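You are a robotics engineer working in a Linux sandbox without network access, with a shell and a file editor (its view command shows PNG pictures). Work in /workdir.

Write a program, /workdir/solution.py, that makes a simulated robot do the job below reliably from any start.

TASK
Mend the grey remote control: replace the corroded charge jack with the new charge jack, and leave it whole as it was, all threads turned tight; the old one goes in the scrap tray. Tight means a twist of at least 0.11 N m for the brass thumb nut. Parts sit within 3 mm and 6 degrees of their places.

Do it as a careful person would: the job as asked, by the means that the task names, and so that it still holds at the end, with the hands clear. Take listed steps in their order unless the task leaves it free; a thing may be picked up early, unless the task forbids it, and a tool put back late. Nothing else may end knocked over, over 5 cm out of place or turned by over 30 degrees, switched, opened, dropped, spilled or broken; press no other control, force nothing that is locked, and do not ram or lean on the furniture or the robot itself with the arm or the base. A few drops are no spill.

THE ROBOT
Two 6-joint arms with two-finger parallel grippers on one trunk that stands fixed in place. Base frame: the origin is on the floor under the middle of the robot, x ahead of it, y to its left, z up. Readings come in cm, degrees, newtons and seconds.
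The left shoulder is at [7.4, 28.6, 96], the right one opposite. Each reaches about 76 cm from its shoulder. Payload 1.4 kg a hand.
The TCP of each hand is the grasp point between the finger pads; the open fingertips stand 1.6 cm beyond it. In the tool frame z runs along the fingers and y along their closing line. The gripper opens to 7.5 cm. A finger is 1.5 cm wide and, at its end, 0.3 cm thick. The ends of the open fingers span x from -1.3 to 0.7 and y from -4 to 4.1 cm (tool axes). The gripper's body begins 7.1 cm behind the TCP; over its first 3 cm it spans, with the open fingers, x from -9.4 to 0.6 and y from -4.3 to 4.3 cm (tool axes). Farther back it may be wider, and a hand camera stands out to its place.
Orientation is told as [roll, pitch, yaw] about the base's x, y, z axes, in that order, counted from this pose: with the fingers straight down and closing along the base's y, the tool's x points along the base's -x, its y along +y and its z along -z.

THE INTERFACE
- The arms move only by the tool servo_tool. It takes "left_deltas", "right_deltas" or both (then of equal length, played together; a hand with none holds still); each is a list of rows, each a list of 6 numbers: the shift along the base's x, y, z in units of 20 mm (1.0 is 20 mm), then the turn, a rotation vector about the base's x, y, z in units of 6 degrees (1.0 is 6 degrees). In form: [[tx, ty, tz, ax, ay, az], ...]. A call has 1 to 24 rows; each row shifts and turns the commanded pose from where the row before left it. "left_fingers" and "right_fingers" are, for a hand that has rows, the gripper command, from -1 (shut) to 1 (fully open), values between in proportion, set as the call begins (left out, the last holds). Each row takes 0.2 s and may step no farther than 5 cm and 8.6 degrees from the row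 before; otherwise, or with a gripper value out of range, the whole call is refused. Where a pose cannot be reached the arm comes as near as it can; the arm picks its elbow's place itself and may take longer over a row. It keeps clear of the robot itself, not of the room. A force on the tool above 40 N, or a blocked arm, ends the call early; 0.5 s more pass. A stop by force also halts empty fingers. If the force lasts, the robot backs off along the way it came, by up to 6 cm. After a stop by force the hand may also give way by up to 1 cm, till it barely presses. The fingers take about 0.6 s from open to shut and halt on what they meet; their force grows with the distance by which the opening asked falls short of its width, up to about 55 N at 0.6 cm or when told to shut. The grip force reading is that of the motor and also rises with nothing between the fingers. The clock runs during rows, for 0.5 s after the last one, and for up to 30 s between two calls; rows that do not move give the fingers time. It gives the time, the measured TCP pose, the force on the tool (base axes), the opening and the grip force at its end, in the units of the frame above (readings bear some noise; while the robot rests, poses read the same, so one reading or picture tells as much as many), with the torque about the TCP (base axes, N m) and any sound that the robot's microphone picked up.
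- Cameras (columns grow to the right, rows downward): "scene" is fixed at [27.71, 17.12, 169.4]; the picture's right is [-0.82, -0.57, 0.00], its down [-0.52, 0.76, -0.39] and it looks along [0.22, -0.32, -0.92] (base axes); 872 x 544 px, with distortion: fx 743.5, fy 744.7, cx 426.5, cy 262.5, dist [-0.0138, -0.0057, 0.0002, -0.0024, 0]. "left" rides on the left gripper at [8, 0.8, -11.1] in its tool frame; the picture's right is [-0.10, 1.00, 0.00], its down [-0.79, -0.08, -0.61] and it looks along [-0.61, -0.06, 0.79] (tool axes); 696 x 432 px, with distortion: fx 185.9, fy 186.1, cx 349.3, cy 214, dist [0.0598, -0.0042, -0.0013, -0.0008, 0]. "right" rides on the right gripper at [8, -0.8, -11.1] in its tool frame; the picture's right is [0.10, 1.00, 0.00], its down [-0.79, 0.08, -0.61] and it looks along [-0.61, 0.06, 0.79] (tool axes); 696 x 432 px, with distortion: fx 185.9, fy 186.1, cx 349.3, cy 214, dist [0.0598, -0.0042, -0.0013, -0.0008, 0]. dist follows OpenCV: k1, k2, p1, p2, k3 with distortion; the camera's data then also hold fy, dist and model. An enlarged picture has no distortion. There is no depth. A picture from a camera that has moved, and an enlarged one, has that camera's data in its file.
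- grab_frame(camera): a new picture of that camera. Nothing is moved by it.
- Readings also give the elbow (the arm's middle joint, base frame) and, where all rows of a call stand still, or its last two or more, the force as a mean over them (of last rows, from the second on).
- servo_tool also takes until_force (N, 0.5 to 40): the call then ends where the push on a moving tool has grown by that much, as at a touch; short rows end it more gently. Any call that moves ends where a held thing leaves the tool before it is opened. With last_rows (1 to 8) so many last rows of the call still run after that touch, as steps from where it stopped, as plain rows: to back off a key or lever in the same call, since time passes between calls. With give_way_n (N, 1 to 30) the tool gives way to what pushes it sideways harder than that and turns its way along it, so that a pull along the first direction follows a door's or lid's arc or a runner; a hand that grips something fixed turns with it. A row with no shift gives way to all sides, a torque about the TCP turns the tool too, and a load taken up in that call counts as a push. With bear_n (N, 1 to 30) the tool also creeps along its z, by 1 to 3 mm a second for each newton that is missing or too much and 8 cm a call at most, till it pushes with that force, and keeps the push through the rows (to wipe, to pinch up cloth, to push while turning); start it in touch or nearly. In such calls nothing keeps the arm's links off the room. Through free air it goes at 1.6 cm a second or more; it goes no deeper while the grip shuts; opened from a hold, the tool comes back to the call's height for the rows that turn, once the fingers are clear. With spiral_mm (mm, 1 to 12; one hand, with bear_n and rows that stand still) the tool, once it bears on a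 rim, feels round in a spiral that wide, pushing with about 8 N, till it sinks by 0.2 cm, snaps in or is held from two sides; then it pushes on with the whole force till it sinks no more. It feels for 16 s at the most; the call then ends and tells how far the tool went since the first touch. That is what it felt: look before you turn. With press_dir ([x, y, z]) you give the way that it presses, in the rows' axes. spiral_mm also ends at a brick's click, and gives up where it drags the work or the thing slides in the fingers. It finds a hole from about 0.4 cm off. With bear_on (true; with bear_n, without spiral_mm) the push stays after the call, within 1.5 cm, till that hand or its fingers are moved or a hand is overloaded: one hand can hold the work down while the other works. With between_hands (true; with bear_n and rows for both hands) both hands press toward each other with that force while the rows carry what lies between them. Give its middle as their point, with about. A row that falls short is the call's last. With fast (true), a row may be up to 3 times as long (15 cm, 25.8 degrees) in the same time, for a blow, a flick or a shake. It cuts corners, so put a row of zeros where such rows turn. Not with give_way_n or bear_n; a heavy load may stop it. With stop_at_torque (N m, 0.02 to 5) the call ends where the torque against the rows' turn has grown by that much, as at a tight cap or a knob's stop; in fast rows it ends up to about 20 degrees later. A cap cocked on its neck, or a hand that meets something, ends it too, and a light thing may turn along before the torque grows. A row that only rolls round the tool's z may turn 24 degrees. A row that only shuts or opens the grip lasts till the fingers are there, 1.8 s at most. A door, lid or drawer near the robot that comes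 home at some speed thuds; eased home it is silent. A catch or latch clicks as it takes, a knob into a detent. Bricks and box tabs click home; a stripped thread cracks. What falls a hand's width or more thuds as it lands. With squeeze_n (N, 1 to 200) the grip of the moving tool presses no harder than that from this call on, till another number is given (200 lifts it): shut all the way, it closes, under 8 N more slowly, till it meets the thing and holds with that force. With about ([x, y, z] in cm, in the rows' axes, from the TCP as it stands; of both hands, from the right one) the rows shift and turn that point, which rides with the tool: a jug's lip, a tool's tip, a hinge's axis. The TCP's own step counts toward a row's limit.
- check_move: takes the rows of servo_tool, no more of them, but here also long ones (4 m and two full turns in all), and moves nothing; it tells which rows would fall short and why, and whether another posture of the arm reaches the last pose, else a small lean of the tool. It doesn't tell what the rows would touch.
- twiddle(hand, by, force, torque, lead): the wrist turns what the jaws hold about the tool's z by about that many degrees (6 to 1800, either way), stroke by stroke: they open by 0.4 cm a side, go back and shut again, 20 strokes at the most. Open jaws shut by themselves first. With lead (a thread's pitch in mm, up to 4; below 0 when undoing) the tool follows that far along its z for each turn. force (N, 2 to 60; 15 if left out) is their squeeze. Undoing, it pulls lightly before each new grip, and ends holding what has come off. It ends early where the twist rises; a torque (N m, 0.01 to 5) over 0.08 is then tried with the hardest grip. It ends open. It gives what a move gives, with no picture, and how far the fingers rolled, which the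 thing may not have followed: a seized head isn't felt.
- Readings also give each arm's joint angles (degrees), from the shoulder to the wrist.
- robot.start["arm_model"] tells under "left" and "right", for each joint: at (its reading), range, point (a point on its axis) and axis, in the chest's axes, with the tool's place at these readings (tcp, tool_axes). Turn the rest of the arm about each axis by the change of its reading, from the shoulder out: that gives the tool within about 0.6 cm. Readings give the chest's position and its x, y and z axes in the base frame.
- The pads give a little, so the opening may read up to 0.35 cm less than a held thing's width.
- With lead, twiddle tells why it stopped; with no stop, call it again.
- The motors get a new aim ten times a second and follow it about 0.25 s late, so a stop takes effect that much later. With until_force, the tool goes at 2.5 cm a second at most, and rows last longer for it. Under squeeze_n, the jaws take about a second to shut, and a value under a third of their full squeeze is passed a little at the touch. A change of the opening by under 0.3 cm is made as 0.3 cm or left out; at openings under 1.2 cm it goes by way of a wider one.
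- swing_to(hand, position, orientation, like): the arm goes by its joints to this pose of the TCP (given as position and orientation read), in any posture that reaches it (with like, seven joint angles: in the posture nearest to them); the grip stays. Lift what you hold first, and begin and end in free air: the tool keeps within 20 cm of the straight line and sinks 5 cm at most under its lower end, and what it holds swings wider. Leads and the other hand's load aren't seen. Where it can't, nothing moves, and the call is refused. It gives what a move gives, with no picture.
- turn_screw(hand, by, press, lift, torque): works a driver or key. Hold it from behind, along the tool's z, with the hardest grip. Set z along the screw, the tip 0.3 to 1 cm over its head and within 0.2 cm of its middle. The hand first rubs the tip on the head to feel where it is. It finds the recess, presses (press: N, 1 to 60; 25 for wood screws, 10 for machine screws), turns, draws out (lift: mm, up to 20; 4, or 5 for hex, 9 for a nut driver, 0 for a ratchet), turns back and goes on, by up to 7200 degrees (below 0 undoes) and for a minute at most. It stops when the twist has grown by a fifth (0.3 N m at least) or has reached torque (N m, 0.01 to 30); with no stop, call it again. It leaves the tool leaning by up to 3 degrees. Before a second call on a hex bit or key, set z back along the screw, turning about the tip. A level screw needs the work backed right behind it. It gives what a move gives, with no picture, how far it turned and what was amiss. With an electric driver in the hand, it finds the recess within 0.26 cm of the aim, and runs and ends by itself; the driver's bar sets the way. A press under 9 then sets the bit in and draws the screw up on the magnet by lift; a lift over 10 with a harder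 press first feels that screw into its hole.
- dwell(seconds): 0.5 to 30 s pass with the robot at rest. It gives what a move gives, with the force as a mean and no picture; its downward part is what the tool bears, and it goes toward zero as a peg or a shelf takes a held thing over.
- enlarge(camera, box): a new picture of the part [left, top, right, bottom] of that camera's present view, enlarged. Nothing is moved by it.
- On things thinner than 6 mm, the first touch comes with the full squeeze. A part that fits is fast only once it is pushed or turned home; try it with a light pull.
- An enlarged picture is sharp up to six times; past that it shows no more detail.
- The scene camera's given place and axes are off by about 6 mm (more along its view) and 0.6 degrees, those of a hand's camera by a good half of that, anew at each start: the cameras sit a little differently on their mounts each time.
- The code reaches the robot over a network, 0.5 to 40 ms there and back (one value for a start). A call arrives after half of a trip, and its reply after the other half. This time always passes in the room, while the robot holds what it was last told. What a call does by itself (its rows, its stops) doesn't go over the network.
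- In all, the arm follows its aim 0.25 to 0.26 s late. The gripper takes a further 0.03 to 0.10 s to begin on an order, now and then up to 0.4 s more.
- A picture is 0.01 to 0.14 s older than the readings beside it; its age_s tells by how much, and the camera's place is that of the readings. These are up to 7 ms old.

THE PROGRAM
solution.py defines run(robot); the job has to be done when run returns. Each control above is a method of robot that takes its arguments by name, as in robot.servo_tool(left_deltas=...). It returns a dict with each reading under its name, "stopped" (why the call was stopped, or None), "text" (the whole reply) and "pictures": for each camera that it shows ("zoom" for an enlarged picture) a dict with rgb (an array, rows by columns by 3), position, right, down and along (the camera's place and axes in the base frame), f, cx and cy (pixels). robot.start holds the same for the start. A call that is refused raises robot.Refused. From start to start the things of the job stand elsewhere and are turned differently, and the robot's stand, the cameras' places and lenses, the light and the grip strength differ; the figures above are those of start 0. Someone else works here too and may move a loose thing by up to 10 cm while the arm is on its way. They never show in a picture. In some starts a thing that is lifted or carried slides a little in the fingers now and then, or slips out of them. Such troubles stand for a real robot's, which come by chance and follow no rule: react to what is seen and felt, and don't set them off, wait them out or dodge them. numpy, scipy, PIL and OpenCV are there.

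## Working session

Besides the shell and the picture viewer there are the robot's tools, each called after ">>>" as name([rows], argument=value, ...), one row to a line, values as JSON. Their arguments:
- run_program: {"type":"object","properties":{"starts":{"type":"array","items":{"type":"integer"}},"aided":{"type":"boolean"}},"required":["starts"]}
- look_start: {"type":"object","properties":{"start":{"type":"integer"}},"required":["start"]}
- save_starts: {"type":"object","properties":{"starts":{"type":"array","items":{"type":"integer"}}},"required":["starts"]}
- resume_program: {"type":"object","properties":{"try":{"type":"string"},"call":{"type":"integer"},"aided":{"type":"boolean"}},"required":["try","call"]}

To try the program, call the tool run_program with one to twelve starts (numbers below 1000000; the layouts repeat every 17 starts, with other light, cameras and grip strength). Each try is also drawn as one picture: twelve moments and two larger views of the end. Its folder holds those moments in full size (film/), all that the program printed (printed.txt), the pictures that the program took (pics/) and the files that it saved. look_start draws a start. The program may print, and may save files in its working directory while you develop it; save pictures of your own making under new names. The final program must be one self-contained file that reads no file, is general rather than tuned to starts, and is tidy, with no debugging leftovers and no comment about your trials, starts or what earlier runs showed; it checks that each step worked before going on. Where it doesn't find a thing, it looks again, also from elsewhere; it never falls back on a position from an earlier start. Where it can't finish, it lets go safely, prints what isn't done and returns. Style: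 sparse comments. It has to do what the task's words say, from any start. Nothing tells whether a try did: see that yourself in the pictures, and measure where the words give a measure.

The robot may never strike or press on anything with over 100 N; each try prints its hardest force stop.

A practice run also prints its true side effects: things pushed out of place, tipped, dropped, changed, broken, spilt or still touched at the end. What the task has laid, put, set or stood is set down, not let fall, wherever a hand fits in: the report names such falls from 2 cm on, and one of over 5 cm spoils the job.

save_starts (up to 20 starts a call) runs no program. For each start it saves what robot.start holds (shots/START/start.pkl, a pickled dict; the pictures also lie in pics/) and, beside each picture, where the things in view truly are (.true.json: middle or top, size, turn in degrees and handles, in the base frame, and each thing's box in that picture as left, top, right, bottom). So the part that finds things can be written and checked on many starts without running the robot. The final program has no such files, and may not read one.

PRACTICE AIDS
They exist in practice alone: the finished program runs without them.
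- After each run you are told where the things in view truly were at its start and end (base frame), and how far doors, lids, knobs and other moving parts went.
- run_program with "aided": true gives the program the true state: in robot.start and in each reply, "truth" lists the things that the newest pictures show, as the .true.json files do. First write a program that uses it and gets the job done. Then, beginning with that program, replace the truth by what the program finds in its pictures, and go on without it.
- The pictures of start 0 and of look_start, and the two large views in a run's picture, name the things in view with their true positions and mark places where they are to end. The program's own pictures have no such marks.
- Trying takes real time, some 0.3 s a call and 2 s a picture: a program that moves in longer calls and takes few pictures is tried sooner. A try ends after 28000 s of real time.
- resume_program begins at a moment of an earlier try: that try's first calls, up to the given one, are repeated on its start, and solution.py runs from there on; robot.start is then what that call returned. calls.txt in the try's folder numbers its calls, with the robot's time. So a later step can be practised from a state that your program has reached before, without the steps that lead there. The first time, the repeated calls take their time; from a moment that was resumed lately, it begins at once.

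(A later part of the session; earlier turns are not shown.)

>>> run_program(starts=[2,5,9,15,18,20,27,28], aided=true)

```text
start 2: the program ran to its end; ended at 1560 s after 920 calls; force stops 0; side effects: none; picture: runs/049_start2/film.png
truly, at the start (base frame, cm): yellow battery pack middle [36.9, 3.0, 81.5], turned -90.0 degrees; red pack clamp middle [36.9, -3.3, 82.4], turned -90.0 degrees; new charge jack middle [31.3, -0.1, 75.9], turned 54.0 degrees; brass thumb nut middle [36.9, -5.4, 83.2], turned -90.0 degrees; scrap tray top [47.0, 18.3, 75.6], turned -90.0 degrees; grey remote control middle [42.9, -1.2, 79.4], turned -90.0 degrees; scrap tray middle [47.0, 18.3, 76.1], turned -90.0 degrees; repair board middle [42.5, -3.2, 76.2], turned -90.0 degrees; orange t-shirt middle [60.8, -47.6, 77.7], its own corners (two of the hem, then the upper outer ends) [[62.8, -53.1, 74.3], [59.1, -47.7, 74.1], [62.5, -38.3, 74.1], [65.7, -45.5, 74.1]], the middle of its top edge [62.5, -43.7, 79.3], 17% lying open; blue lead middle [57.6, -64.5, 74.3]
truly, at the end (base frame, cm): yellow battery pack middle [36.9, 2.9, 81.5], turned -90.0 degrees; red pack clamp middle [36.8, -3.4, 82.4], turned -91.0 degrees; new charge jack middle [36.9, 6.9, 79.2], turned -90.0 degrees; brass thumb nut middle [36.8, -5.4, 83.2], turned 32.0 degrees; corroded charge jack middle [46.9, 17.8, 76.3], turned -89.0 degrees; scrap tray top [47.0, 18.3, 75.6], turned -90.0 degrees; grey remote control middle [42.9, -1.3, 79.4], turned -91.0 degrees; repair board middle [42.4, -3.2, 76.2], turned -90.0 degrees; scrap tray middle [47.0, 18.3, 76.1], turned -90.0 degrees; brown carton right bottom flap middle [50.2, 54.5, 74.4], turned to -0.0 degrees (shut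 90.0, open 0.0); brown carton back bottom flap middle [49.8, 57.5, 75.1], turned to 0.0 degrees (shut 90.0, open 0.0); repair leaflet middle [75.2, -3.9, 87.3], turned -106.0 degrees; red tape gun middle [62.3, 35.9, 76.9], turned 2.0 degrees; brown carton right wall middle [58.0, 54.5, 74.4], turned to 2.0 degrees (shut 90.0, open 0.0); brown carton back wall middle [58.0, 57.5, 75.1], turned to 178.0 degrees (shut 90.0, open 0.0); brown carton right top flap middle [65.7, 54.5, 74.4], turned to -0.0 degrees (shut 90.0, open 0.0)
truly, parts that move: brown carton right bottom flap turns from 90 (shut) to 0 (open) degrees: -0 at the start, -0 to -0 on the way, -0 at the end; brown carton back bottom flap turns from 90 (shut) to 0 (open) degrees: 0 at the start, 0 to 0 on the way, 0 at the end; brown carton right wall turns from 90 (shut) to 0 (open) degrees: 2 at the start, 2 to 2 on the way, 2 at the end; brown carton back wall turns from 90 (shut) to 0 (open) degrees: 178 at the start, 178 to 178 on the way, 178 at the end; brown carton right top flap turns from 90 (shut) to 0 (open) degrees: -0 at the start, -0 to -0 on the way, -0 at the end; brown carton back top flap turns from 90 (shut) to 0 (open) degrees: 0 at the start, 0 to 0 on the way, 0 at the end; brown carton front bottom flap turns from 90 (shut) to 0 (open) degrees: 0 at the start, 0 to 0 on the way, 0 at the end
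0@0 1@24 2@133 3@155 4@197 drop@239 5@280 T(-0.10 12.27 3.30 y-0 t0) drop@381 6@398 T(0.10 8.37 5.00 y-0 t2) drop@440 7@458 [481 the right arm stopped: right hand out of reach, approached as far as t] [549 the right arm stopped: right hand out of reach, approached as far as t] [584 the right arm stopped: right hand out of reach, approached as far as t] T(0.00 -0.03 6.33 y-0 t0) drop@683 [698 the right arm stopped: stopped in row 5 (right hand): the held thing l] 8@721 [733 the thumb nut has moved] T(-0.03 -0.04 7.30 y123 t180)

start 5: the program ran to its end; ended at 896 s after 640 calls; force stops 0; side effects: none; picture: runs/049_start5/film.png
truly, at the start (base frame, cm): yellow battery pack middle [46.9, -7.0, 81.5], turned -90.0 degrees; red pack clamp middle [46.9, -13.3, 82.4], turned -90.0 degrees; new charge jack middle [41.2, -3.4, 75.9], turned -146.0 degrees; brass thumb nut middle [46.9, -15.4, 83.2], turned -90.0 degrees; scrap tray top [54.9, 10.0, 75.6], turned -103.0 degrees; grey remote control middle [52.9, -11.2, 79.4], turned -90.0 degrees; repair board middle [52.5, -13.2, 76.2], turned -90.0 degrees; scrap tray middle [54.9, 10.0, 76.1], turned -103.0 degrees
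truly, at the end (base frame, cm): yellow battery pack middle [46.8, -7.0, 81.5], turned -90.0 degrees; red pack clamp middle [42.0, -34.4, 76.1], turned -71.0 degrees; new charge jack middle [44.5, -12.8, 75.9], turned -144.0 degrees; brass thumb nut middle [50.9, -30.5, 75.9], turned 49.0 degrees; corroded charge jack middle [54.9, 10.1, 76.3], turned -90.0 degrees; scrap tray top [54.9, 10.0, 75.6], turned -103.0 degrees; repair board middle [52.5, -13.2, 76.2], turned -90.0 degrees; grey remote control middle [52.8, -11.1, 79.4], turned -90.0 degrees; orange t-shirt middle [70.8, -57.6, 77.7], its own corners (two of the hem, then the upper outer ends) [[72.8, -63.1, 74.3], [69.1, -57.7, 74.1], [72.5, -48.3, 74.1], [75.7, -55.5, 74.1]], the middle of its top edge [72.5, -53.7, 79.3], 17% lying open; brown carton right bottom flap middle [60.2, 44.5, 74.4], turned to -0.0 degrees (shut 90.0, open 0.0); brown carton back bottom flap middle [59.8, 47.5, 75.1], turned to 0.0 degrees (shut 90.0, open 0.0); scrap tray middle [54.9, 10.0, 76.1], turned -103.0 degrees
truly, parts that move: brown carton right bottom flap turns from 90 (shut) to 0 (open) degrees: -0 at the start, -0 to -0 on the way, -0 at the end; brown carton back bottom flap turns from 90 (shut) to 0 (open) degrees: 0 at the start, 0 to 0 on the way, 0 at the end; brown carton right wall turns from 90 (shut) to 0 (open) degrees: 2 at the start, 2 to 2 on the way, 2 at the end; brown carton back wall turns from 90 (shut) to 0 (open) degrees: 178 at the start, 178 to 178 on the way, 178 at the end; brown carton right top flap turns from 90 (shut) to 0 (open) degrees: -0 at the start, -0 to -0 on the way, -0 at the end
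0@0 1@26 2@149 3@175 4@221 drop@261 [265 the new jack has moved] [348 the new jack was not found] [422 no hand has room there] [424 no hand has room there] GAVE UP 5@424 [424 no hand has room there] [426 no hand has room there] [428 no hand has room there] [430 no hand has room there] GAVE UP T(-2.30 2.57 -0.05 y-54 t0) drop@430 6@451 [514 the left arm stopped: stopped in row 7 (left hand): the held thing lef] T(0.00 8.27 4.90 y-0 t1) drop@560 7@580 [611 the right arm stopped: right hand out of reach, approached as far as t] [614 a place is out of the right arm's reach] [617 a place is out of the right arm's reach] [620 a place is out of the right arm's reach] GAVE UP T(-4.47 -21.24 -0.00 y19 t0) drop@620 [621 a place is out of the right arm's reach] [624 a place is out of the right arm's reach] [627 a place is out of the right arm's reach] [630 a place is out of the right arm's reach] GAVE UP 8@630 [631 a place is out of the right arm's reach] [634 a place is out of the right arm's reach] [637 a place is out of the right arm's reach] [640 a place is out of the right arm's reach] GAVE UP T(4.10 -15.23 0.00 y139 t0)

start 9: the program ran to its end; ended at 1389 s after 1015 calls; force stops 1, the hardest at 40 N; side effects: none; picture: runs/049_start9/film.png
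truly, at the start (base frame, cm): yellow battery pack middle [41.9, 8.0, 81.5], turned -90.0 degrees; red pack clamp middle [41.9, 1.7, 82.4], turned -90.0 degrees; new charge jack middle [36.9, 10.7, 75.9], turned -84.0 degrees; brass thumb nut middle [41.9, -0.4, 83.2], turned -90.0 degrees; scrap tray top [44.9, 26.5, 75.6], turned 45.0 degrees; grey remote control middle [47.9, 3.8, 79.4], turned -90.0 degrees; scrap tray middle [44.9, 26.5, 76.1], turned 45.0 degrees; repair board middle [47.5, 1.8, 76.2], turned -90.0 degrees
truly, at the end (base frame, cm): yellow battery pack middle [38.9, 22.8, 77.8], turned -108.0 degrees; red pack clamp middle [41.9, 1.7, 82.4], turned -90.0 degrees; new charge jack middle [39.8, 1.9, 75.9], turned -88.0 degrees; brass thumb nut middle [41.9, -0.4, 83.2], turned -43.0 degrees; corroded charge jack middle [44.6, 25.9, 76.3], turned -90.0 degrees; scrap tray top [44.9, 26.6, 75.6], turned 45.0 degrees; grey remote control middle [47.9, 3.8, 79.4], turned -90.0 degrees; repair board middle [47.5, 1.9, 76.2], turned -90.0 degrees; scrap tray middle [44.9, 26.6, 76.1], turned 45.0 degrees; repair leaflet middle [76.9, -0.5, 87.3], turned -87.0 degrees; brown carton right bottom flap middle [55.2, 59.5, 74.4], turned to -0.0 degrees (shut 90.0, open 0.0); brown carton back bottom flap middle [54.8, 62.5, 75.1], turned to 0.0 degrees (shut 90.0, open 0.0)
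truly, parts that move: brown carton right bottom flap turns from 90 (shut) to 0 (open) degrees: -0 at the start, -0 to -0 on the way, -0 at the end; brown carton back bottom flap turns from 90 (shut) to 0 (open) degrees: 0 at the start, 0 to 0 on the way, 0 at the end; brown carton right wall turns from 90 (shut) to 0 (open) degrees: 2 at the start, 2 to 2 on the way, 2 at the end; brown carton back wall turns from 90 (shut) to 0 (open) degrees: 178 at the start, 178 to 178 on the way, 178 at the end; brown carton right top flap turns from 90 (shut) to 0 (open) degrees: -0 at the start, -0 to -0 on the way, -0 at the end
0@0 1@22 2@137 3@159 4@200 drop@251 [263 the fingers missed the new jack] [341 the new jack has moved] [413 no hand has room there] [415 no hand has room there] GAVE UP 5@415 [415 no hand has room there] [417 no hand has room there] [419 no hand has room there] [421 no hand has room there] GAVE UP T(-2.00 2.17 -0.05 y2 t0) drop@421 6@438 [519 the battery pack was not found] [596 the battery pack was not found] [675 the battery pack was not found] [754 the battery pack was not found] GAVE UP T(-2.70 23.17 1.30 y-19 t15) drop@754 7@769 T(0.00 -0.13 6.33 y-0 t0) drop@848 8@863 T(0.00 -0.03 7.30 y47 t180)

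start 15: the program ran to its end; ended at 1320 s after 810 calls; force stops 0; side effects: none; picture: runs/049_start15/film.png
truly, at the start (base frame, cm): yellow battery pack middle [36.9, -7.1, 81.5], turned -90.0 degrees; red pack clamp middle [36.9, -13.3, 82.4], turned -90.0 degrees; new charge jack middle [31.1, -12.3, 75.9], turned 162.0 degrees; brass thumb nut middle [36.9, -15.4, 83.2], turned -90.0 degrees; scrap tray top [47.0, 8.3, 75.6], turned -90.0 degrees; grey remote control middle [42.9, -11.2, 79.4], turned -90.0 degrees; repair board middle [42.5, -13.2, 76.2], turned -90.0 degrees; scrap tray middle [47.0, 8.3, 76.1], turned -90.0 degrees
truly, at the end (base frame, cm): yellow battery pack middle [36.8, -7.2, 81.5], turned -90.0 degrees; red pack clamp middle [36.7, -13.5, 82.4], turned -90.0 degrees; new charge jack middle [32.8, 13.3, 75.9], turned 103.0 degrees; brass thumb nut middle [36.8, -15.6, 83.2], turned -35.0 degrees; corroded charge jack middle [47.1, 7.8, 76.3], turned -90.0 degrees; scrap tray top [47.0, 8.3, 75.6], turned -90.0 degrees; grey remote control middle [42.8, -11.4, 79.4], turned -90.0 degrees; repair board middle [42.4, -13.2, 76.2], turned -90.0 degrees; scrap tray middle [47.0, 8.3, 76.1], turned -90.0 degrees; brown carton right bottom flap middle [50.3, 44.5, 74.4], turned to -0.0 degrees (shut 90.0, open 0.0); brown carton back bottom flap middle [49.9, 47.5, 75.1], turned to 0.0 degrees (shut 90.0, open 0.0); repair leaflet middle [74.3, -15.1, 87.3], turned -98.0 degrees; brown carton right wall middle [58.0, 44.5, 74.4], turned to 2.0 degrees (shut 90.0, open 0.0); brown carton back wall middle [58.0, 47.5, 75.1], turned to 178.0 degrees (shut 90.0, open 0.0); red tape gun middle [62.4,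 25.9, 76.9], turned 2.0 degrees; brown carton right top flap middle [65.7, 44.5, 74.4], turned to -0.0 degrees (shut 90.0, open 0.0)
truly, parts that move: brown carton right bottom flap turns from 90 (shut) to 0 (open) degrees: -0 at the start, -0 to -0 on the way, -0 at the end; brown carton back bottom flap turns from 90 (shut) to 0 (open) degrees: 0 at the start, 0 to 0 on the way, 0 at the end; brown carton right wall turns from 90 (shut) to 0 (open) degrees: 2 at the start, 2 to 2 on the way, 2 at the end; brown carton back wall turns from 90 (shut) to 0 (open) degrees: 178 at the start, 178 to 178 on the way, 178 at the end; brown carton front bottom flap turns from 90 (shut) to 0 (open) degrees: 0 at the start, 0 to 0 on the way, 0 at the end; brown carton left bottom flap turns from 90 (shut) to 0 (open) degrees: 0 at the start, 0 to 0 on the way, 0 at the end; brown carton right top flap turns from 90 (shut) to 0 (open) degrees: -0 at the start, -0 to -0 on the way, -0 at the end; brown carton back top flap turns from 90 (shut) to 0 (open) degrees: 0 at the start, 0 to 0 on the way, 0 at the end
0@0 1@22 2@127 3@152 4@194 drop@243 [263 the right arm stopped: stopped in row 6 (right hand): the held thing l] 5@312 [331 the fingers missed the new jack] [346 the new jack has moved] [396 the new jack has moved] [499 the new jack has moved] GAVE UP T(-4.00 28.57 -0.05 y-167 t180) drop@499 6@514 T(0.00 8.37 4.90 y-0 t0) drop@557 7@575 T(0.00 -0.13 6.33 y-0 t0) drop@642 8@657 T(0.00 -0.03 7.30 y55 t0)

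start 18: the program ran to its end; ended at 1556 s after 934 calls; force stops 0; side effects: none; picture: runs/049_start18/film.png
truly, at the start (base frame, cm): yellow battery pack middle [31.9, 3.0, 81.5], turned -90.0 degrees; red pack clamp middle [31.9, -3.3, 82.4], turned -90.0 degrees; new charge jack middle [33.0, 15.9, 75.9], turned 126.0 degrees; brass thumb nut middle [31.9, -5.4, 83.2], turned -90.0 degrees; scrap tray top [23.2, 15.8, 75.6], turned -174.0 degrees; grey remote control middle [37.9, -1.2, 79.4], turned -90.0 degrees; scrap tray middle [23.2, 15.8, 76.1], turned -174.0 degrees; repair board middle [37.5, -3.2, 76.2], turned -90.0 degrees; red tape gun middle [57.3, 35.9, 76.9], turned 2.0 degrees
truly, at the end (base frame, cm): yellow battery pack middle [31.8, 2.8, 81.5], turned -90.0 degrees; red pack clamp middle [31.8, -3.4, 82.4], turned -90.0 degrees; new charge jack middle [31.8, 6.8, 79.2], turned -90.0 degrees; brass thumb nut middle [31.8, -5.5, 83.2], turned -111.0 degrees; corroded charge jack middle [23.0, 15.7, 76.3], turned -89.0 degrees; scrap tray top [23.2, 15.8, 75.6], turned -174.0 degrees; grey remote control middle [37.8, -1.3, 79.4], turned -90.0 degrees; repair board middle [37.5, -3.2, 76.2], turned -90.0 degrees; scrap tray middle [23.2, 15.8, 76.1], turned -174.0 degrees; brown carton right bottom flap middle [45.2, 54.5, 74.4], turned to -0.0 degrees (shut 90.0, open 0.0); brown carton back bottom flap middle [44.8, 57.5, 75.1], turned to 0.0 degrees (shut 90.0, open 0.0); repair leaflet middle [69.0, -1.9, 87.3], turned -78.0 degrees; red tape gun middle [57.3, 35.9, 76.9], turned 2.0 degrees; brown carton right wall middle [53.0, 54.5, 74.4], turned to 2.0 degrees (shut 90.0, open 0.0); brown carton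 back wall middle [53.0, 57.5, 75.1], turned to 178.0 degrees (shut 90.0, open 0.0)
truly, parts that move: brown carton right bottom flap turns from 90 (shut) to 0 (open) degrees: -0 at the start, -0 to -0 on the way, -0 at the end; brown carton back bottom flap turns from 90 (shut) to 0 (open) degrees: 0 at the start, 0 to 0 on the way, 0 at the end; brown carton right wall turns from 90 (shut) to 0 (open) degrees: 2 at the start, 2 to 2 on the way, 2 at the end; brown carton back wall turns from 90 (shut) to 0 (open) degrees: 178 at the start, 178 to 178 on the way, 178 at the end; brown carton right top flap turns from 90 (shut) to 0 (open) degrees: -0 at the start, -0 to -0 on the way, -0 at the end
0@0 1@22 2@128 3@151 4@197 drop@243 [277 a place is out of the left arm's reach] 5@302 T(-0.10 12.27 3.30 y-0 t0) drop@375 6@391 T(0.00 8.27 4.90 y-0 t0) drop@456 7@474 [548 the right arm stopped: right hand out of reach, approached as far as t] [613 the right arm stopped: right hand out of reach, approached as far as t] T(0.06 -0.13 6.33 y-1 t0) drop@684 8@699 [745 the right arm stopped: stopped in row 14 (right hand): the held thing ] T(0.00 -0.03 7.30 y-21 t180)

start 20: the program ran to its end; ended at 1569 s after 1116 calls; force stops 0; side effects: none; picture: runs/049_start20/film.png
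truly, at the start (base frame, cm): yellow battery pack middle [46.9, 3.0, 81.5], turned -90.0 degrees; red pack clamp middle [46.9, -3.3, 82.4], turned -90.0 degrees; new charge jack middle [46.5, 12.6, 75.9], turned 34.0 degrees; brass thumb nut middle [46.9, -5.4, 83.2], turned -90.0 degrees; scrap tray top [52.0, 20.2, 75.6], turned -13.0 degrees; grey remote control middle [52.9, -1.2, 79.4], turned -90.0 degrees; scrap tray middle [52.0, 20.2, 76.1], turned -13.0 degrees; repair board middle [52.5, -3.2, 76.2], turned -90.0 degrees
truly, at the end (base frame, cm): yellow battery pack middle [46.8, 3.2, 81.5], turned -90.0 degrees; red pack clamp middle [49.0, -19.9, 76.0], turned -108.0 degrees; new charge jack middle [46.8, 7.1, 79.2], turned -89.0 degrees; brass thumb nut middle [51.0, -20.4, 75.9], turned -54.0 degrees; corroded charge jack middle [51.9, 20.4, 76.3], turned -90.0 degrees; scrap tray top [52.0, 20.3, 75.6], turned -13.0 degrees; scrap tray middle [52.0, 20.3, 76.1], turned -13.0 degrees; grey remote control middle [52.8, -1.0, 79.4], turned -90.0 degrees; repair board middle [52.5, -3.1, 76.2], turned -90.0 degrees; repair leaflet middle [82.0, 1.0, 87.3], turned -88.0 degrees; red tape gun middle [72.3, 35.9, 76.9], turned 2.0 degrees; brown carton right bottom flap middle [60.2, 54.5, 74.4], turned to -0.0 degrees (shut 90.0, open 0.0); brown carton right wall middle [68.0, 54.5, 74.4], turned to 2.0 degrees (shut 90.0, open 0.0); brown carton back bottom flap middle [59.8, 57.5, 75.1], turned to 0.0 degrees (shut 90.0, open 0.0)
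truly, parts that move: brown carton right bottom flap turns from 90 (shut) to 0 (open) degrees: -0 at the start, -0 to -0 on the way, -0 at the end; brown carton back bottom flap turns from 90 (shut) to 0 (open) degrees: 0 at the start, 0 to 0 on the way, 0 at the end; brown carton right wall turns from 90 (shut) to 0 (open) degrees: 2 at the start, 2 to 2 on the way, 2 at the end; brown carton back wall turns from 90 (shut) to 0 (open) degrees: 178 at the start, 178 to 178 on the way, 178 at the end; brown carton right top flap turns from 90 (shut) to 0 (open) degrees: -0 at the start, -0 to -0 on the way, -0 at the end
0@0 1@25 2@133 3@158 4@199 drop@239 5@257 T(-0.10 12.27 3.30 y1 t0) drop@330 6@345 T(0.00 8.37 4.90 y-0 t0) drop@583 7@602 [608 no hand has room there] [610 no hand has room there] [612 no hand has room there] [614 no hand has room there] GAVE UP T(1.54 -16.76 -0.09 y-18 t171) drop@614 [618 the thumb nut has moved] [698 the thumb nut was not found] [774 the thumb nut was not found] [850 the thumb nut was not found] GAVE UP 8@850 [927 the thumb nut was not found] [964 the thumb nut has moved] [1040 the thumb nut was not found] [1116 the thumb nut was not found] GAVE UP T(4.20 -15.23 0.00 y36 t0)

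start 27: the program ran to its end; ended at 1233 s after 768 calls; force stops 0; side effects: none; picture: runs/049_start27/film.png
truly, at the start (base frame, cm): yellow battery pack middle [41.9, -12.0, 81.5], turned -90.0 degrees; red pack clamp middle [41.9, -18.3, 82.4], turned -90.0 degrees; new charge jack middle [52.3, -4.1, 75.9], turned -1.0 degrees; brass thumb nut middle [41.9, -20.4, 83.2], turned -90.0 degrees; scrap tray top [52.0, 3.3, 75.6], turned -90.0 degrees; grey remote control middle [47.9, -16.2, 79.4], turned -90.0 degrees; repair board middle [47.5, -18.2, 76.2], turned -90.0 degrees; scrap tray middle [52.0, 3.3, 76.1], turned -90.0 degrees
truly, at the end (base frame, cm): yellow battery pack middle [41.7, -12.2, 81.5], turned -90.0 degrees; red pack clamp middle [41.7, -18.5, 82.4], turned -90.0 degrees; new charge jack middle [41.8, -8.2, 79.2], turned -91.0 degrees; brass thumb nut middle [41.7, -20.5, 83.2], turned 123.0 degrees; corroded charge jack middle [51.9, 2.5, 76.3], turned -69.0 degrees; scrap tray top [52.0, 3.3, 75.6], turned -90.0 degrees; grey remote control middle [47.7, -16.4, 79.4], turned -90.0 degrees; repair board middle [47.3, -18.2, 76.2], turned -90.0 degrees; scrap tray middle [52.0, 3.3, 76.1], turned -90.0 degrees; brown carton back bottom flap middle [54.8, 42.5, 75.1], turned to 0.0 degrees (shut 90.0, open 0.0); brown carton right bottom flap middle [55.2, 39.5, 74.4], turned to -0.0 degrees (shut 90.0, open 0.0); repair leaflet middle [77.9, -16.3, 87.3], turned -79.0 degrees; brown carton front bottom flap middle [54.8, 56.5, 74.2], turned to 0.0 degrees (shut 90.0, open 0.0); brown carton right wall middle [63.0, 39.5, 74.4], turned to 2.0 degrees (shut 90.0, open 0.0); brown carton back wall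 middle [63.0, 42.5, 75.1], turned to 178.0 degrees (shut 90.0, open 0.0)
truly, parts that move: brown carton right bottom flap turns from 90 (shut) to 0 (open) degrees: -0 at the start, -0 to -0 on the way, -0 at the end; brown carton back bottom flap turns from 90 (shut) to 0 (open) degrees: 0 at the start, 0 to 0 on the way, 0 at the end; brown carton front bottom flap turns from 90 (shut) to 0 (open) degrees: 0 at the start, 0 to 0 on the way, 0 at the end; brown carton right wall turns from 90 (shut) to 0 (open) degrees: 2 at the start, 2 to 2 on the way, 2 at the end; brown carton back wall turns from 90 (shut) to 0 (open) degrees: 178 at the start, 178 to 178 on the way, 178 at the end; brown carton right top flap turns from 90 (shut) to 0 (open) degrees: -0 at the start, -0 to -0 on the way, -0 at the end
0@0 1@22 2@133 3@156 4@198 drop@248 5@293 T(0.00 12.27 3.30 y-0 t0) drop@378 6@396 T(0.00 8.27 4.90 y-0 t0) drop@443 7@462 T(-0.10 -0.13 6.33 y-0 t0) drop@527 8@541 T(0.00 0.07 7.30 y-147 t0)

start 28: the program ran to its end; ended at 1167 s after 719 calls; force stops 0; side effects: none; picture: runs/049_start28/film.png
truly, at the start (base frame, cm): yellow battery pack middle [41.9, -7.0, 81.5], turned -90.0 degrees; red pack clamp middle [41.9, -13.3, 82.4], turned -90.0 degrees; new charge jack middle [50.3, 1.2, 75.9], turned 93.0 degrees; brass thumb nut middle [41.9, -15.4, 83.2], turned -90.0 degrees; scrap tray top [52.0, 8.3, 75.6], turned -90.0 degrees; grey remote control middle [47.9, -11.2, 79.4], turned -90.0 degrees; scrap tray middle [52.0, 8.3, 76.1], turned -90.0 degrees; repair board middle [47.5, -13.2, 76.2], turned -90.0 degrees
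truly, at the end (base frame, cm): yellow battery pack middle [41.9, -7.0, 81.5], turned -90.0 degrees; red pack clamp middle [41.9, -13.2, 82.4], turned -92.0 degrees; new charge jack middle [41.9, -3.1, 79.2], turned -91.0 degrees; brass thumb nut middle [41.8, -15.4, 83.2], turned 161.0 degrees; corroded charge jack middle [52.0, 7.8, 76.3], turned -90.0 degrees; scrap tray top [52.0, 8.3, 75.6], turned -90.0 degrees; grey remote control middle [47.9, -11.2, 79.4], turned -91.0 degrees; repair board middle [47.4, -13.2, 76.2], turned -90.0 degrees; scrap tray middle [52.0, 8.3, 76.1], turned -90.0 degrees; repair leaflet middle [74.4, -14.3, 87.3], turned -88.0 degrees; brown carton right bottom flap middle [55.2, 44.5, 74.4], turned to -0.0 degrees (shut 90.0, open 0.0); brown carton back bottom flap middle [54.8, 47.5, 75.1], turned to 0.0 degrees (shut 90.0, open 0.0); brown carton right wall middle [63.0, 44.5, 74.4], turned to 2.0 degrees (shut 90.0, open 0.0); brown carton back wall middle [63.0, 47.5, 75.1], turned to 178.0 degrees (shut 90.0, open 0.0); brown carton front bottom flap middle [54.8, 61.5, 74.2], turned to 0.0 degrees (shut 90.0, open 0.0); brown carton left bottom flap middle [55.2, 64.5, 74.8], turned to 0.0 degrees (shut 90.0, open 0.0)
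truly, parts that move: brown carton right bottom flap turns from 90 (shut) to 0 (open) degrees: -0 at the start, -0 to -0 on the way, -0 at the end; brown carton back bottom flap turns from 90 (shut) to 0 (open) degrees: 0 at the start, 0 to 0 on the way, 0 at the end; brown carton right wall turns from 90 (shut) to 0 (open) degrees: 2 at the start, 2 to 2 on the way, 2 at the end; brown carton back wall turns from 90 (shut) to 0 (open) degrees: 178 at the start, 178 to 178 on the way, 178 at the end; brown carton front bottom flap turns from 90 (shut) to 0 (open) degrees: 0 at the start, 0 to 0 on the way, 0 at the end; brown carton right top flap turns from 90 (shut) to 0 (open) degrees: -0 at the start, -0 to -0 on the way, -0 at the end; brown carton left bottom flap turns from 90 (shut) to 0 (open) degrees: 0 at the start, 0 to 0 on the way, 0 at the end
0@0 1@24 2@134 3@157 4@199 drop@237 5@276 T(0.00 12.27 3.30 y-0 t0) drop@376 6@392 T(0.00 8.37 4.90 y-0 t1) drop@430 7@449 T(0.06 0.07 6.33 y-1 t0) drop@542 8@561 T(-0.03 -0.14 7.30 y-108 t180)
```

```bash
cd /workdir && wc -l src/*.py && cat src/a_geometry.py src/b_models.py
```

```text
   91 src/a_geometry.py
  207 src/b_models.py
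  167 src/c_vision.py
  409 src/d_arm.py
  373 src/e_bench.py
  443 src/f_job.py
 1690 total
"""Replace the charge jack of the grey remote control.

Lengths are in cm. The work frame has its origin on the mat under the clamp's stud, with y
along the battery pack and z up. The arms' readings are too coarse for the fits, so each hand
camera finds its own pose from the remote's edges and the hands are steered by that.
"""
import contextlib
import itertools

import cv2
import numpy as np
from scipy.ndimage import gaussian_filter1d
from scipy.spatial.transform import Rotation
from scipy.special import log_ndtr

DEG = np.pi / 180
FINGERS_DOWN = np.diag([-1.0, 1.0, -1.0, 1.0])
TIPS = np.array([0, 0, 1.6])
inv = np.linalg.inv
norm = np.linalg.norm


class Trouble(Exception):
    pass


class Jolt(Trouble):
    """A move was stopped by force."""


# ---------------------------------------------------------------- poses

def pose(shift=(0, 0, 0), turn=(0, 0, 0)):
    T = np.eye(4)
    T[:3, :3] = cv2.Rodrigues(np.array(turn, float))[0]
    T[:3, 3] = shift
    return T


def frame(place, axes):
    return pose(place, Rotation.from_matrix(np.transpose(axes)).as_rotvec())


def turn_of(T):
    return Rotation.from_matrix(T[:3, :3]).as_rotvec()


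def flat(x, y, z=0.0, yaw=0.0):
    return pose((x, y, z), (0, 0, yaw * DEG))


def yaw_of(T):
    return np.arctan2(-T[0, 1], T[1, 1]) / DEG


def hand_at(x, y, z, yaw, pitch=0.0):
    """Tool pose with the fingertips at x, y, z; pitch below 0 leans the wrist toward the camera."""
    return flat(x, y, z, yaw) @ pose(turn=(0, pitch * DEG, 0)) @ FINGERS_DOWN @ pose(-TIPS)


def raised(T, height):
    return pose((0, 0, height)) @ T


def turned(T, turn, about):
    return pose(about, turn) @ pose(-np.asarray(about)) @ T


def apply(T, points):
    return np.asarray(points, float) @ T[:3, :3].T + T[:3, 3]


def gap(T, goal):
    """Shift and turn that take T to goal, in the outer frame's axes."""
    return np.r_[goal[:3, 3] - T[:3, 3], turn_of(goal @ inv(T))]


def advanced(T, step):
    moved = pose(turn=step[3:]) @ T
    moved[:3, 3] = T[:3, 3] + step[:3]
    return moved


def spread(shift, degrees):
    return np.r_[np.ones(3) * shift, np.ones(3) * degrees * DEG]


def corners(low, high):
    return np.array(list(itertools.product(*zip(low, high))), float)


# ---------------------------------------------------------------- shapes
# An edge sample holds: point, tangent, normal of the face it bounds, normal of a neighbouring
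# face that must be turned away for it to show, and the colour mix that rises into the face.

LIGHT, DARK, GREEN = (0.33, 0.34, 0.33), (-0.33, -0.34, -0.33), (-1, 2.2, -1.5)
WARM, RED, YELLOW, GOLD, WHITE = (1, 0, -0.5), (1, -1, 0), (0.5, 0.5, -1), (1, 0.3, -0.5), (0, 0, 1)
UP, DOWN, ANY = (0, 0, 1), (0, 0, -1), (0, 0, 0)


def line(a, b, colour, face=UP, away=ANY, step=0.15, margin=0.1):
    a, b = np.array(a, float), np.array(b, float)
    length = norm(b - a)
    along = (b - a) / length
    places = np.linspace(margin, length - margin, max(2, int((length - 2 * margin) / step)))
    return np.array([[a + s * along, along, face, away, colour] for s in places])


def patch(x0, x1, y0, y1, z, colour, **spacing):
    ring = [(x0, y0, z), (x1, y0, z), (x1, y1, z), (x0, y1, z)]
    return np.concatenate([line(ring[i - 1], ring[i], colour, **spacing) for i in range(4)])


def prism(ring, z0, z1, colour, **spacing):
    """The outline of an upright convex body."""
    low, high = (np.c_[ring, np.full(len(ring), z)] for z in (z0, z1))
    sides = np.cross(np.roll(low, -1, 0) - low, UP)
    sides /= norm(sides, axis=1, keepdims=True)
    runs = []
    for i in range(len(ring)):
        for a, b, left, right in ((high[i - 1], high[i], UP, sides[i - 1]),
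                                  (low[i - 1], low[i], sides[i - 1], DOWN),
                                  (low[i], high[i], sides[i - 1], sides[i])):
            runs += [line(a, b, colour, left, right, **spacing), line(b, a, colour, right, left, **spacing)]
    return np.concatenate(runs)


def block(low, high, colour, **spacing):
    (x0, y0, z0), (x1, y1, z1) = low, high
    return prism([(x0, y0), (x1, y0), (x1, y1), (x0, y1)], z0, z1, colour, **spacing)


def circle(radius, count):
    angles = np.arange(count) * 2 * np.pi / count
    return radius * np.c_[np.cos(angles), np.sin(angles)]


def disc(x, y, z, radius, colour, count=12):
    return np.array([[(x + radius * c, y + radius * s, z), (-s, c, 0), UP, ANY, colour]
                     for c, s in circle(1, count)])


def carried(T, edges):
    out = edges.copy()
    out[:, :4] = edges[:, :4] @ T[:3, :3].T
    out[:, 0] += T[:3, 3]
    return out


REMOTE_EDGES = np.concatenate([
    patch(-2.37, 12.53, -5.018, 13.369, 6.057, DARK, step=0.3, margin=1.0),
    block((2.31, 1.095, 6.73), (11.65, 7.165, 6.87), WARM, step=0.3, margin=0.05),
    patch(4.082, 6.483, 5.858, 6.765, 6.9, LIGHT),
    patch(4.065, 6.292, 5.262, 5.698, 6.9, LIGHT),
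    patch(7.92, 8.477, 8.432, 10.886, 5.47, LIGHT, step=0.2),
    patch(5.139, 5.671, 8.39, 10.743, 5.47, LIGHT, step=0.2),
    patch(7.922, 8.472, -2.639, -0.165, 5.47, LIGHT, step=0.2),
    patch(5.127, 5.671, -2.691, -0.308, 5.47, LIGHT, step=0.2)])

# One finger's outline as its camera sees it; y is counted from the pad.
FINGER = np.array([(-2.305, 0.025, -0.53), (-0.535, 0, 1.487), (0.503, 0.021, 1.578),
                   (0.6, 0.267, 1.6), (0.608, 0.763, -1.214), (0.65, 1.888, -3.966),
                   (0.7, 3.4, -7.3), (-9.4, 0.1, -7.3)])


def finger_outlines(width):
    return [(FINGER + (0, width / 2, 0)) * (1, side, 1) for side in (1, -1)]


def finger_edges(width):
    plus, minus = finger_outlines(width)
    runs = [*zip(plus[1:6], plus[:5]), *zip(minus[:5], minus[1:6])]
    return np.concatenate([line(a, b, DARK, (0.6, 0, -0.8), step=min(0.12, norm(b - a) / 15),
                                margin=max(0.08, 0.15 * norm(b - a))) for a, b in runs])


def hand_points(width):
    """Points on the outside of the hand, its camera and its wrist."""
    runs = [(outline[i - 1], outline[i], 0.6) for outline in finger_outlines(width) for i in range(len(FINGER))]
    for box in (((-9.4, -4.8, -12), (0.7, 4.8, -7.1)), ((0, -2.5, -14), (10, 2.5, -9.3)),
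                ((-8, -3.5, -25), (-0.8, 3.5, -12))):
        runs += [(a, b, 0.9) for a, b in itertools.combinations(corners(*box), 2) if (a != b).sum() == 1]
    return np.concatenate([np.linspace(a, b, int(norm(b - a) / step) + 2) for a, b, step in runs])


def clearance(points, boxes):
    least = np.inf
    for place, low, high in boxes:
        local = apply(inv(place), points)
        outside = np.maximum(np.subtract(low, local), local - high)
        least = min(least, (norm(np.maximum(outside, 0), axis=1) + np.minimum(outside.max(1), 0)).min())
    return least


BENCH_HEIGHT = 75.2
MAT, MAT_THICKNESS = np.array([(-9.4, -26.6), (20.6, 30.9)]), 1.2
REMOTE_BOXES = [(np.eye(4), *box) for box in (
    ((-2.65, -5.3, 0), (12.8, 13.65, 6.1)), ((1.9, -4, 6), (12, 12.3, 7.2)), ((2.3, 1, 7), (11.7, 7.2, 8.2)),
    ((12.8, -4, 1), (14.7, 12.5, 6)), ((-0.3, -0.3, 6), (0.3, 0.3, 8.3)),
    *(((x, y, 0), (x + 3, y + 3, 3.3)) for x in (-3.6, 10.75) for y in (-6.25, 11.6)))]
KEEP_OUT = [(np.eye(4), *box) for box in (
    ((23, -60, 0), (60, 60, 35)), ((6, 37.5, 0), (60, 60, 5)), ((8, -60, 0), (60, -30, 7)))]
TRUNK = (-30, -22, 0), (14.8, 22, 130)  # in the base frame


def over_mat(place):
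    """How far inside the mat's edge each of these places is."""
    place = np.asarray(place)[..., :2]
    return np.minimum(place - MAT[0], MAT[1] - place).min(-1)


UPRIGHT, SIDES, ENDS = (0, 0), [(0, 90), (0, -90)], [(90, 0), (-90, 0)]


class Part:
    """A loose thing. Its frame lies on its underside, turned like the work frame when it is seated.

    It is made of blocks, the first of which is gripped. A lie tells by how many degrees it
    is tipped about x and y.
    """

    def __init__(self, name, blocks, edges, falls=(), seat=None, hold=(0, 0.35), yaw=90, weight=0.0):
        self.name, self.hold, self.yaw, self.weight = name, hold, yaw, weight
        self.solid, self.drawing = np.concatenate([corners(*block) for block in blocks]), edges
        self.core = np.subtract(blocks[0][1], blocks[0][0])
        self.long = self.core[1] > 5
        self.lies = [UPRIGHT, *falls]
        self.seat = None if seat is None else pose(seat)
        self.pose = self.lost_at = None
        self.lay(UPRIGHT)

    def lay(self, lie):
        about_x, about_y = np.radians(lie)
        tipped = pose(turn=(about_x, 0, 0)) @ pose(turn=(0, about_y, 0)) @ pose((0, 0, -self.core[2] / 2))
        self.tipped = raised(tipped, -apply(tipped, self.solid)[:, 2].min())
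        self.points, self.marked = apply(self.tipped, self.solid), carried(self.tipped, self.drawing)
        self.box = np.array([self.points.min(0), self.points.max(0)])
        self.size = self.box[1] - self.box[0]
        self.lie, self.tumbled = lie, lie != UPRIGHT
        self.round = "nut" in self.name and not self.tumbled
        # Marks that were out of sight may be on any face, so a tumbled part is followed by its outline.
        self.edges = self.marked[self.marked[:, 3].any(1)] if self.tumbled else self.marked

    def lose(self, place):
        self.pose, self.lost_at = None, place[:3, 3]

    def corners(self, margin=0.0):
        return corners(self.box[0] - margin, self.box[1] + margin)

    def across(self, grip):
        return self.core[0] if self.round else round(abs(grip[:3, 1] @ self.tipped[:3, :3]) @ self.core, 2)

    def grip(self, pitch=-11, turn=0):
        """The tool's pose in the part's frame."""
        y, z = self.hold
        if self.tumbled:
            centre = apply(self.tipped, (0, y, self.core[2] / 2))
            depth = 0.8 - abs(self.tipped[2, [0, 2]]) @ self.core[[0, 2]] / 2 if self.long else 0.2
            return hand_at(*centre, self.yaw + turn, pitch) @ pose((0, 0, depth))
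        if "jack" in self.name:  # the leaning fingers must pass the case's end wall
            y = min(0, 0.27 + 2.2 * np.tan(pitch * DEG)) * (turn == 0)
        return hand_at(0, y, z + 0.6 * abs(np.sin(pitch * DEG)), self.yaw + turn, pitch)

    def tipping(self, grip):
        """How to hold the tumbled part on the mat so that it settles on its next face, or None."""
        axis = -np.sign((0, self.lie[1], 0) if self.lie[1] else (self.lie[0], 0, 0))
        hand = hand_points(self.across(grip) + 0.6)
        for degrees in (90, 80, 70, 60) if self.long else (90, 80, 70):
            T = pose(turn=axis * degrees * DEG)
            T = raised(T, -apply(T, self.points)[:, 2].min())
            if (apply(T @ grip, hand)[:, 2] > np.where(hand[:, 2] > -7, -0.2, 0.3 if self.long else 1.2)).all():
                return T
        return None


def make_parts():
    nut = [prism(circle(0.88, 20), 0.03, 1.37, YELLOW, margin=0.07),
           disc(0, 0, 1.4, 0.86, ANY, 20), disc(0, 0, 1.4, 0.31, DARK)]
    nut += [carried(pose((0, 0, 1.4), (np.pi, 0, 0)), edges) for edges in nut[1:]]
    base = block((-0.9, -2.8, 0), (0.9, 2.75, 1), RED, margin=0.3)
    tongue = block((-0.9, 2.35, 1.4), (0.9, 7, 1.75), RED, margin=0.2)
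    clamp = [base[base[:, 0, 1] < 1.8], tongue[tongue[:, 0, 1] > 3],
             disc(0, -2, 1, 0.25, (-1, 0, 0)), disc(0, 0, 1, 0.3, (-1, 0, 0))]
    pack = [block((-1.38, -4.95, 0.05), (1.38, 4.95, 2.71), YELLOW, step=0.3, margin=0.5),
            patch(-0.807, 0.807, 0.52, 4.54, 2.81, WHITE, step=0.2)]
    jack_body, jack_fit = [((-0.75, -1.1, 0), (0.75, 1.1, 1.4))], ((0, 12.25, 3.3), (0, 0.6), -90)
    jack = lambda colour, step: block((-0.72, -1.075, 0), (0.72, 1.075, 1.33), colour, step=step, margin=0.2)
    marks = [patch(-0.645, 0.645, 0.63, 0.972, 1.4, LIGHT),
             *(patch(x - 0.1, x + 0.1, -0.975, -0.315, 1.4, GOLD, margin=0.06) for x in (-0.45, 0, 0.45))]
    tray = block((-3.45, -4.45, 0.1), (3.45, 4.45, 1.8), WARM, step=0.3, margin=0.9)
    return (Part("thumb nut", [((-0.9, -0.9, 0), (0.9, 0.9, 1.4))], np.concatenate(nut), SIDES[:1], (0, 0, 7.3)),
            Part("pack clamp", [((-0.9, -2.8, 0), (0.9, 2.75, 1)), ((-0.9, 2.35, 1.4), (0.9, 7, 1.75))],
                 np.concatenate(clamp), [*SIDES, (8, 180)], (0, 0, 6.3), (0.8, 0.35)),
            Part("battery pack", [((-1.4, -5, 0), (1.4, 5, 2.8))], np.concatenate(pack), SIDES,
                 (0, 8.3, 4.9), (0, 1.3), -90, weight=2.0),
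            Part("corroded jack", jack_body, jack(GREEN, 0.1), ENDS[:1], *jack_fit),
            Part("new jack", jack_body, np.concatenate([jack(DARK, 0.25), *marks]), SIDES + ENDS, *jack_fit),
            Part("scrap tray", [((-3.5, -4.5, 0), (3.5, 4.5, 1.8))], tray))
```

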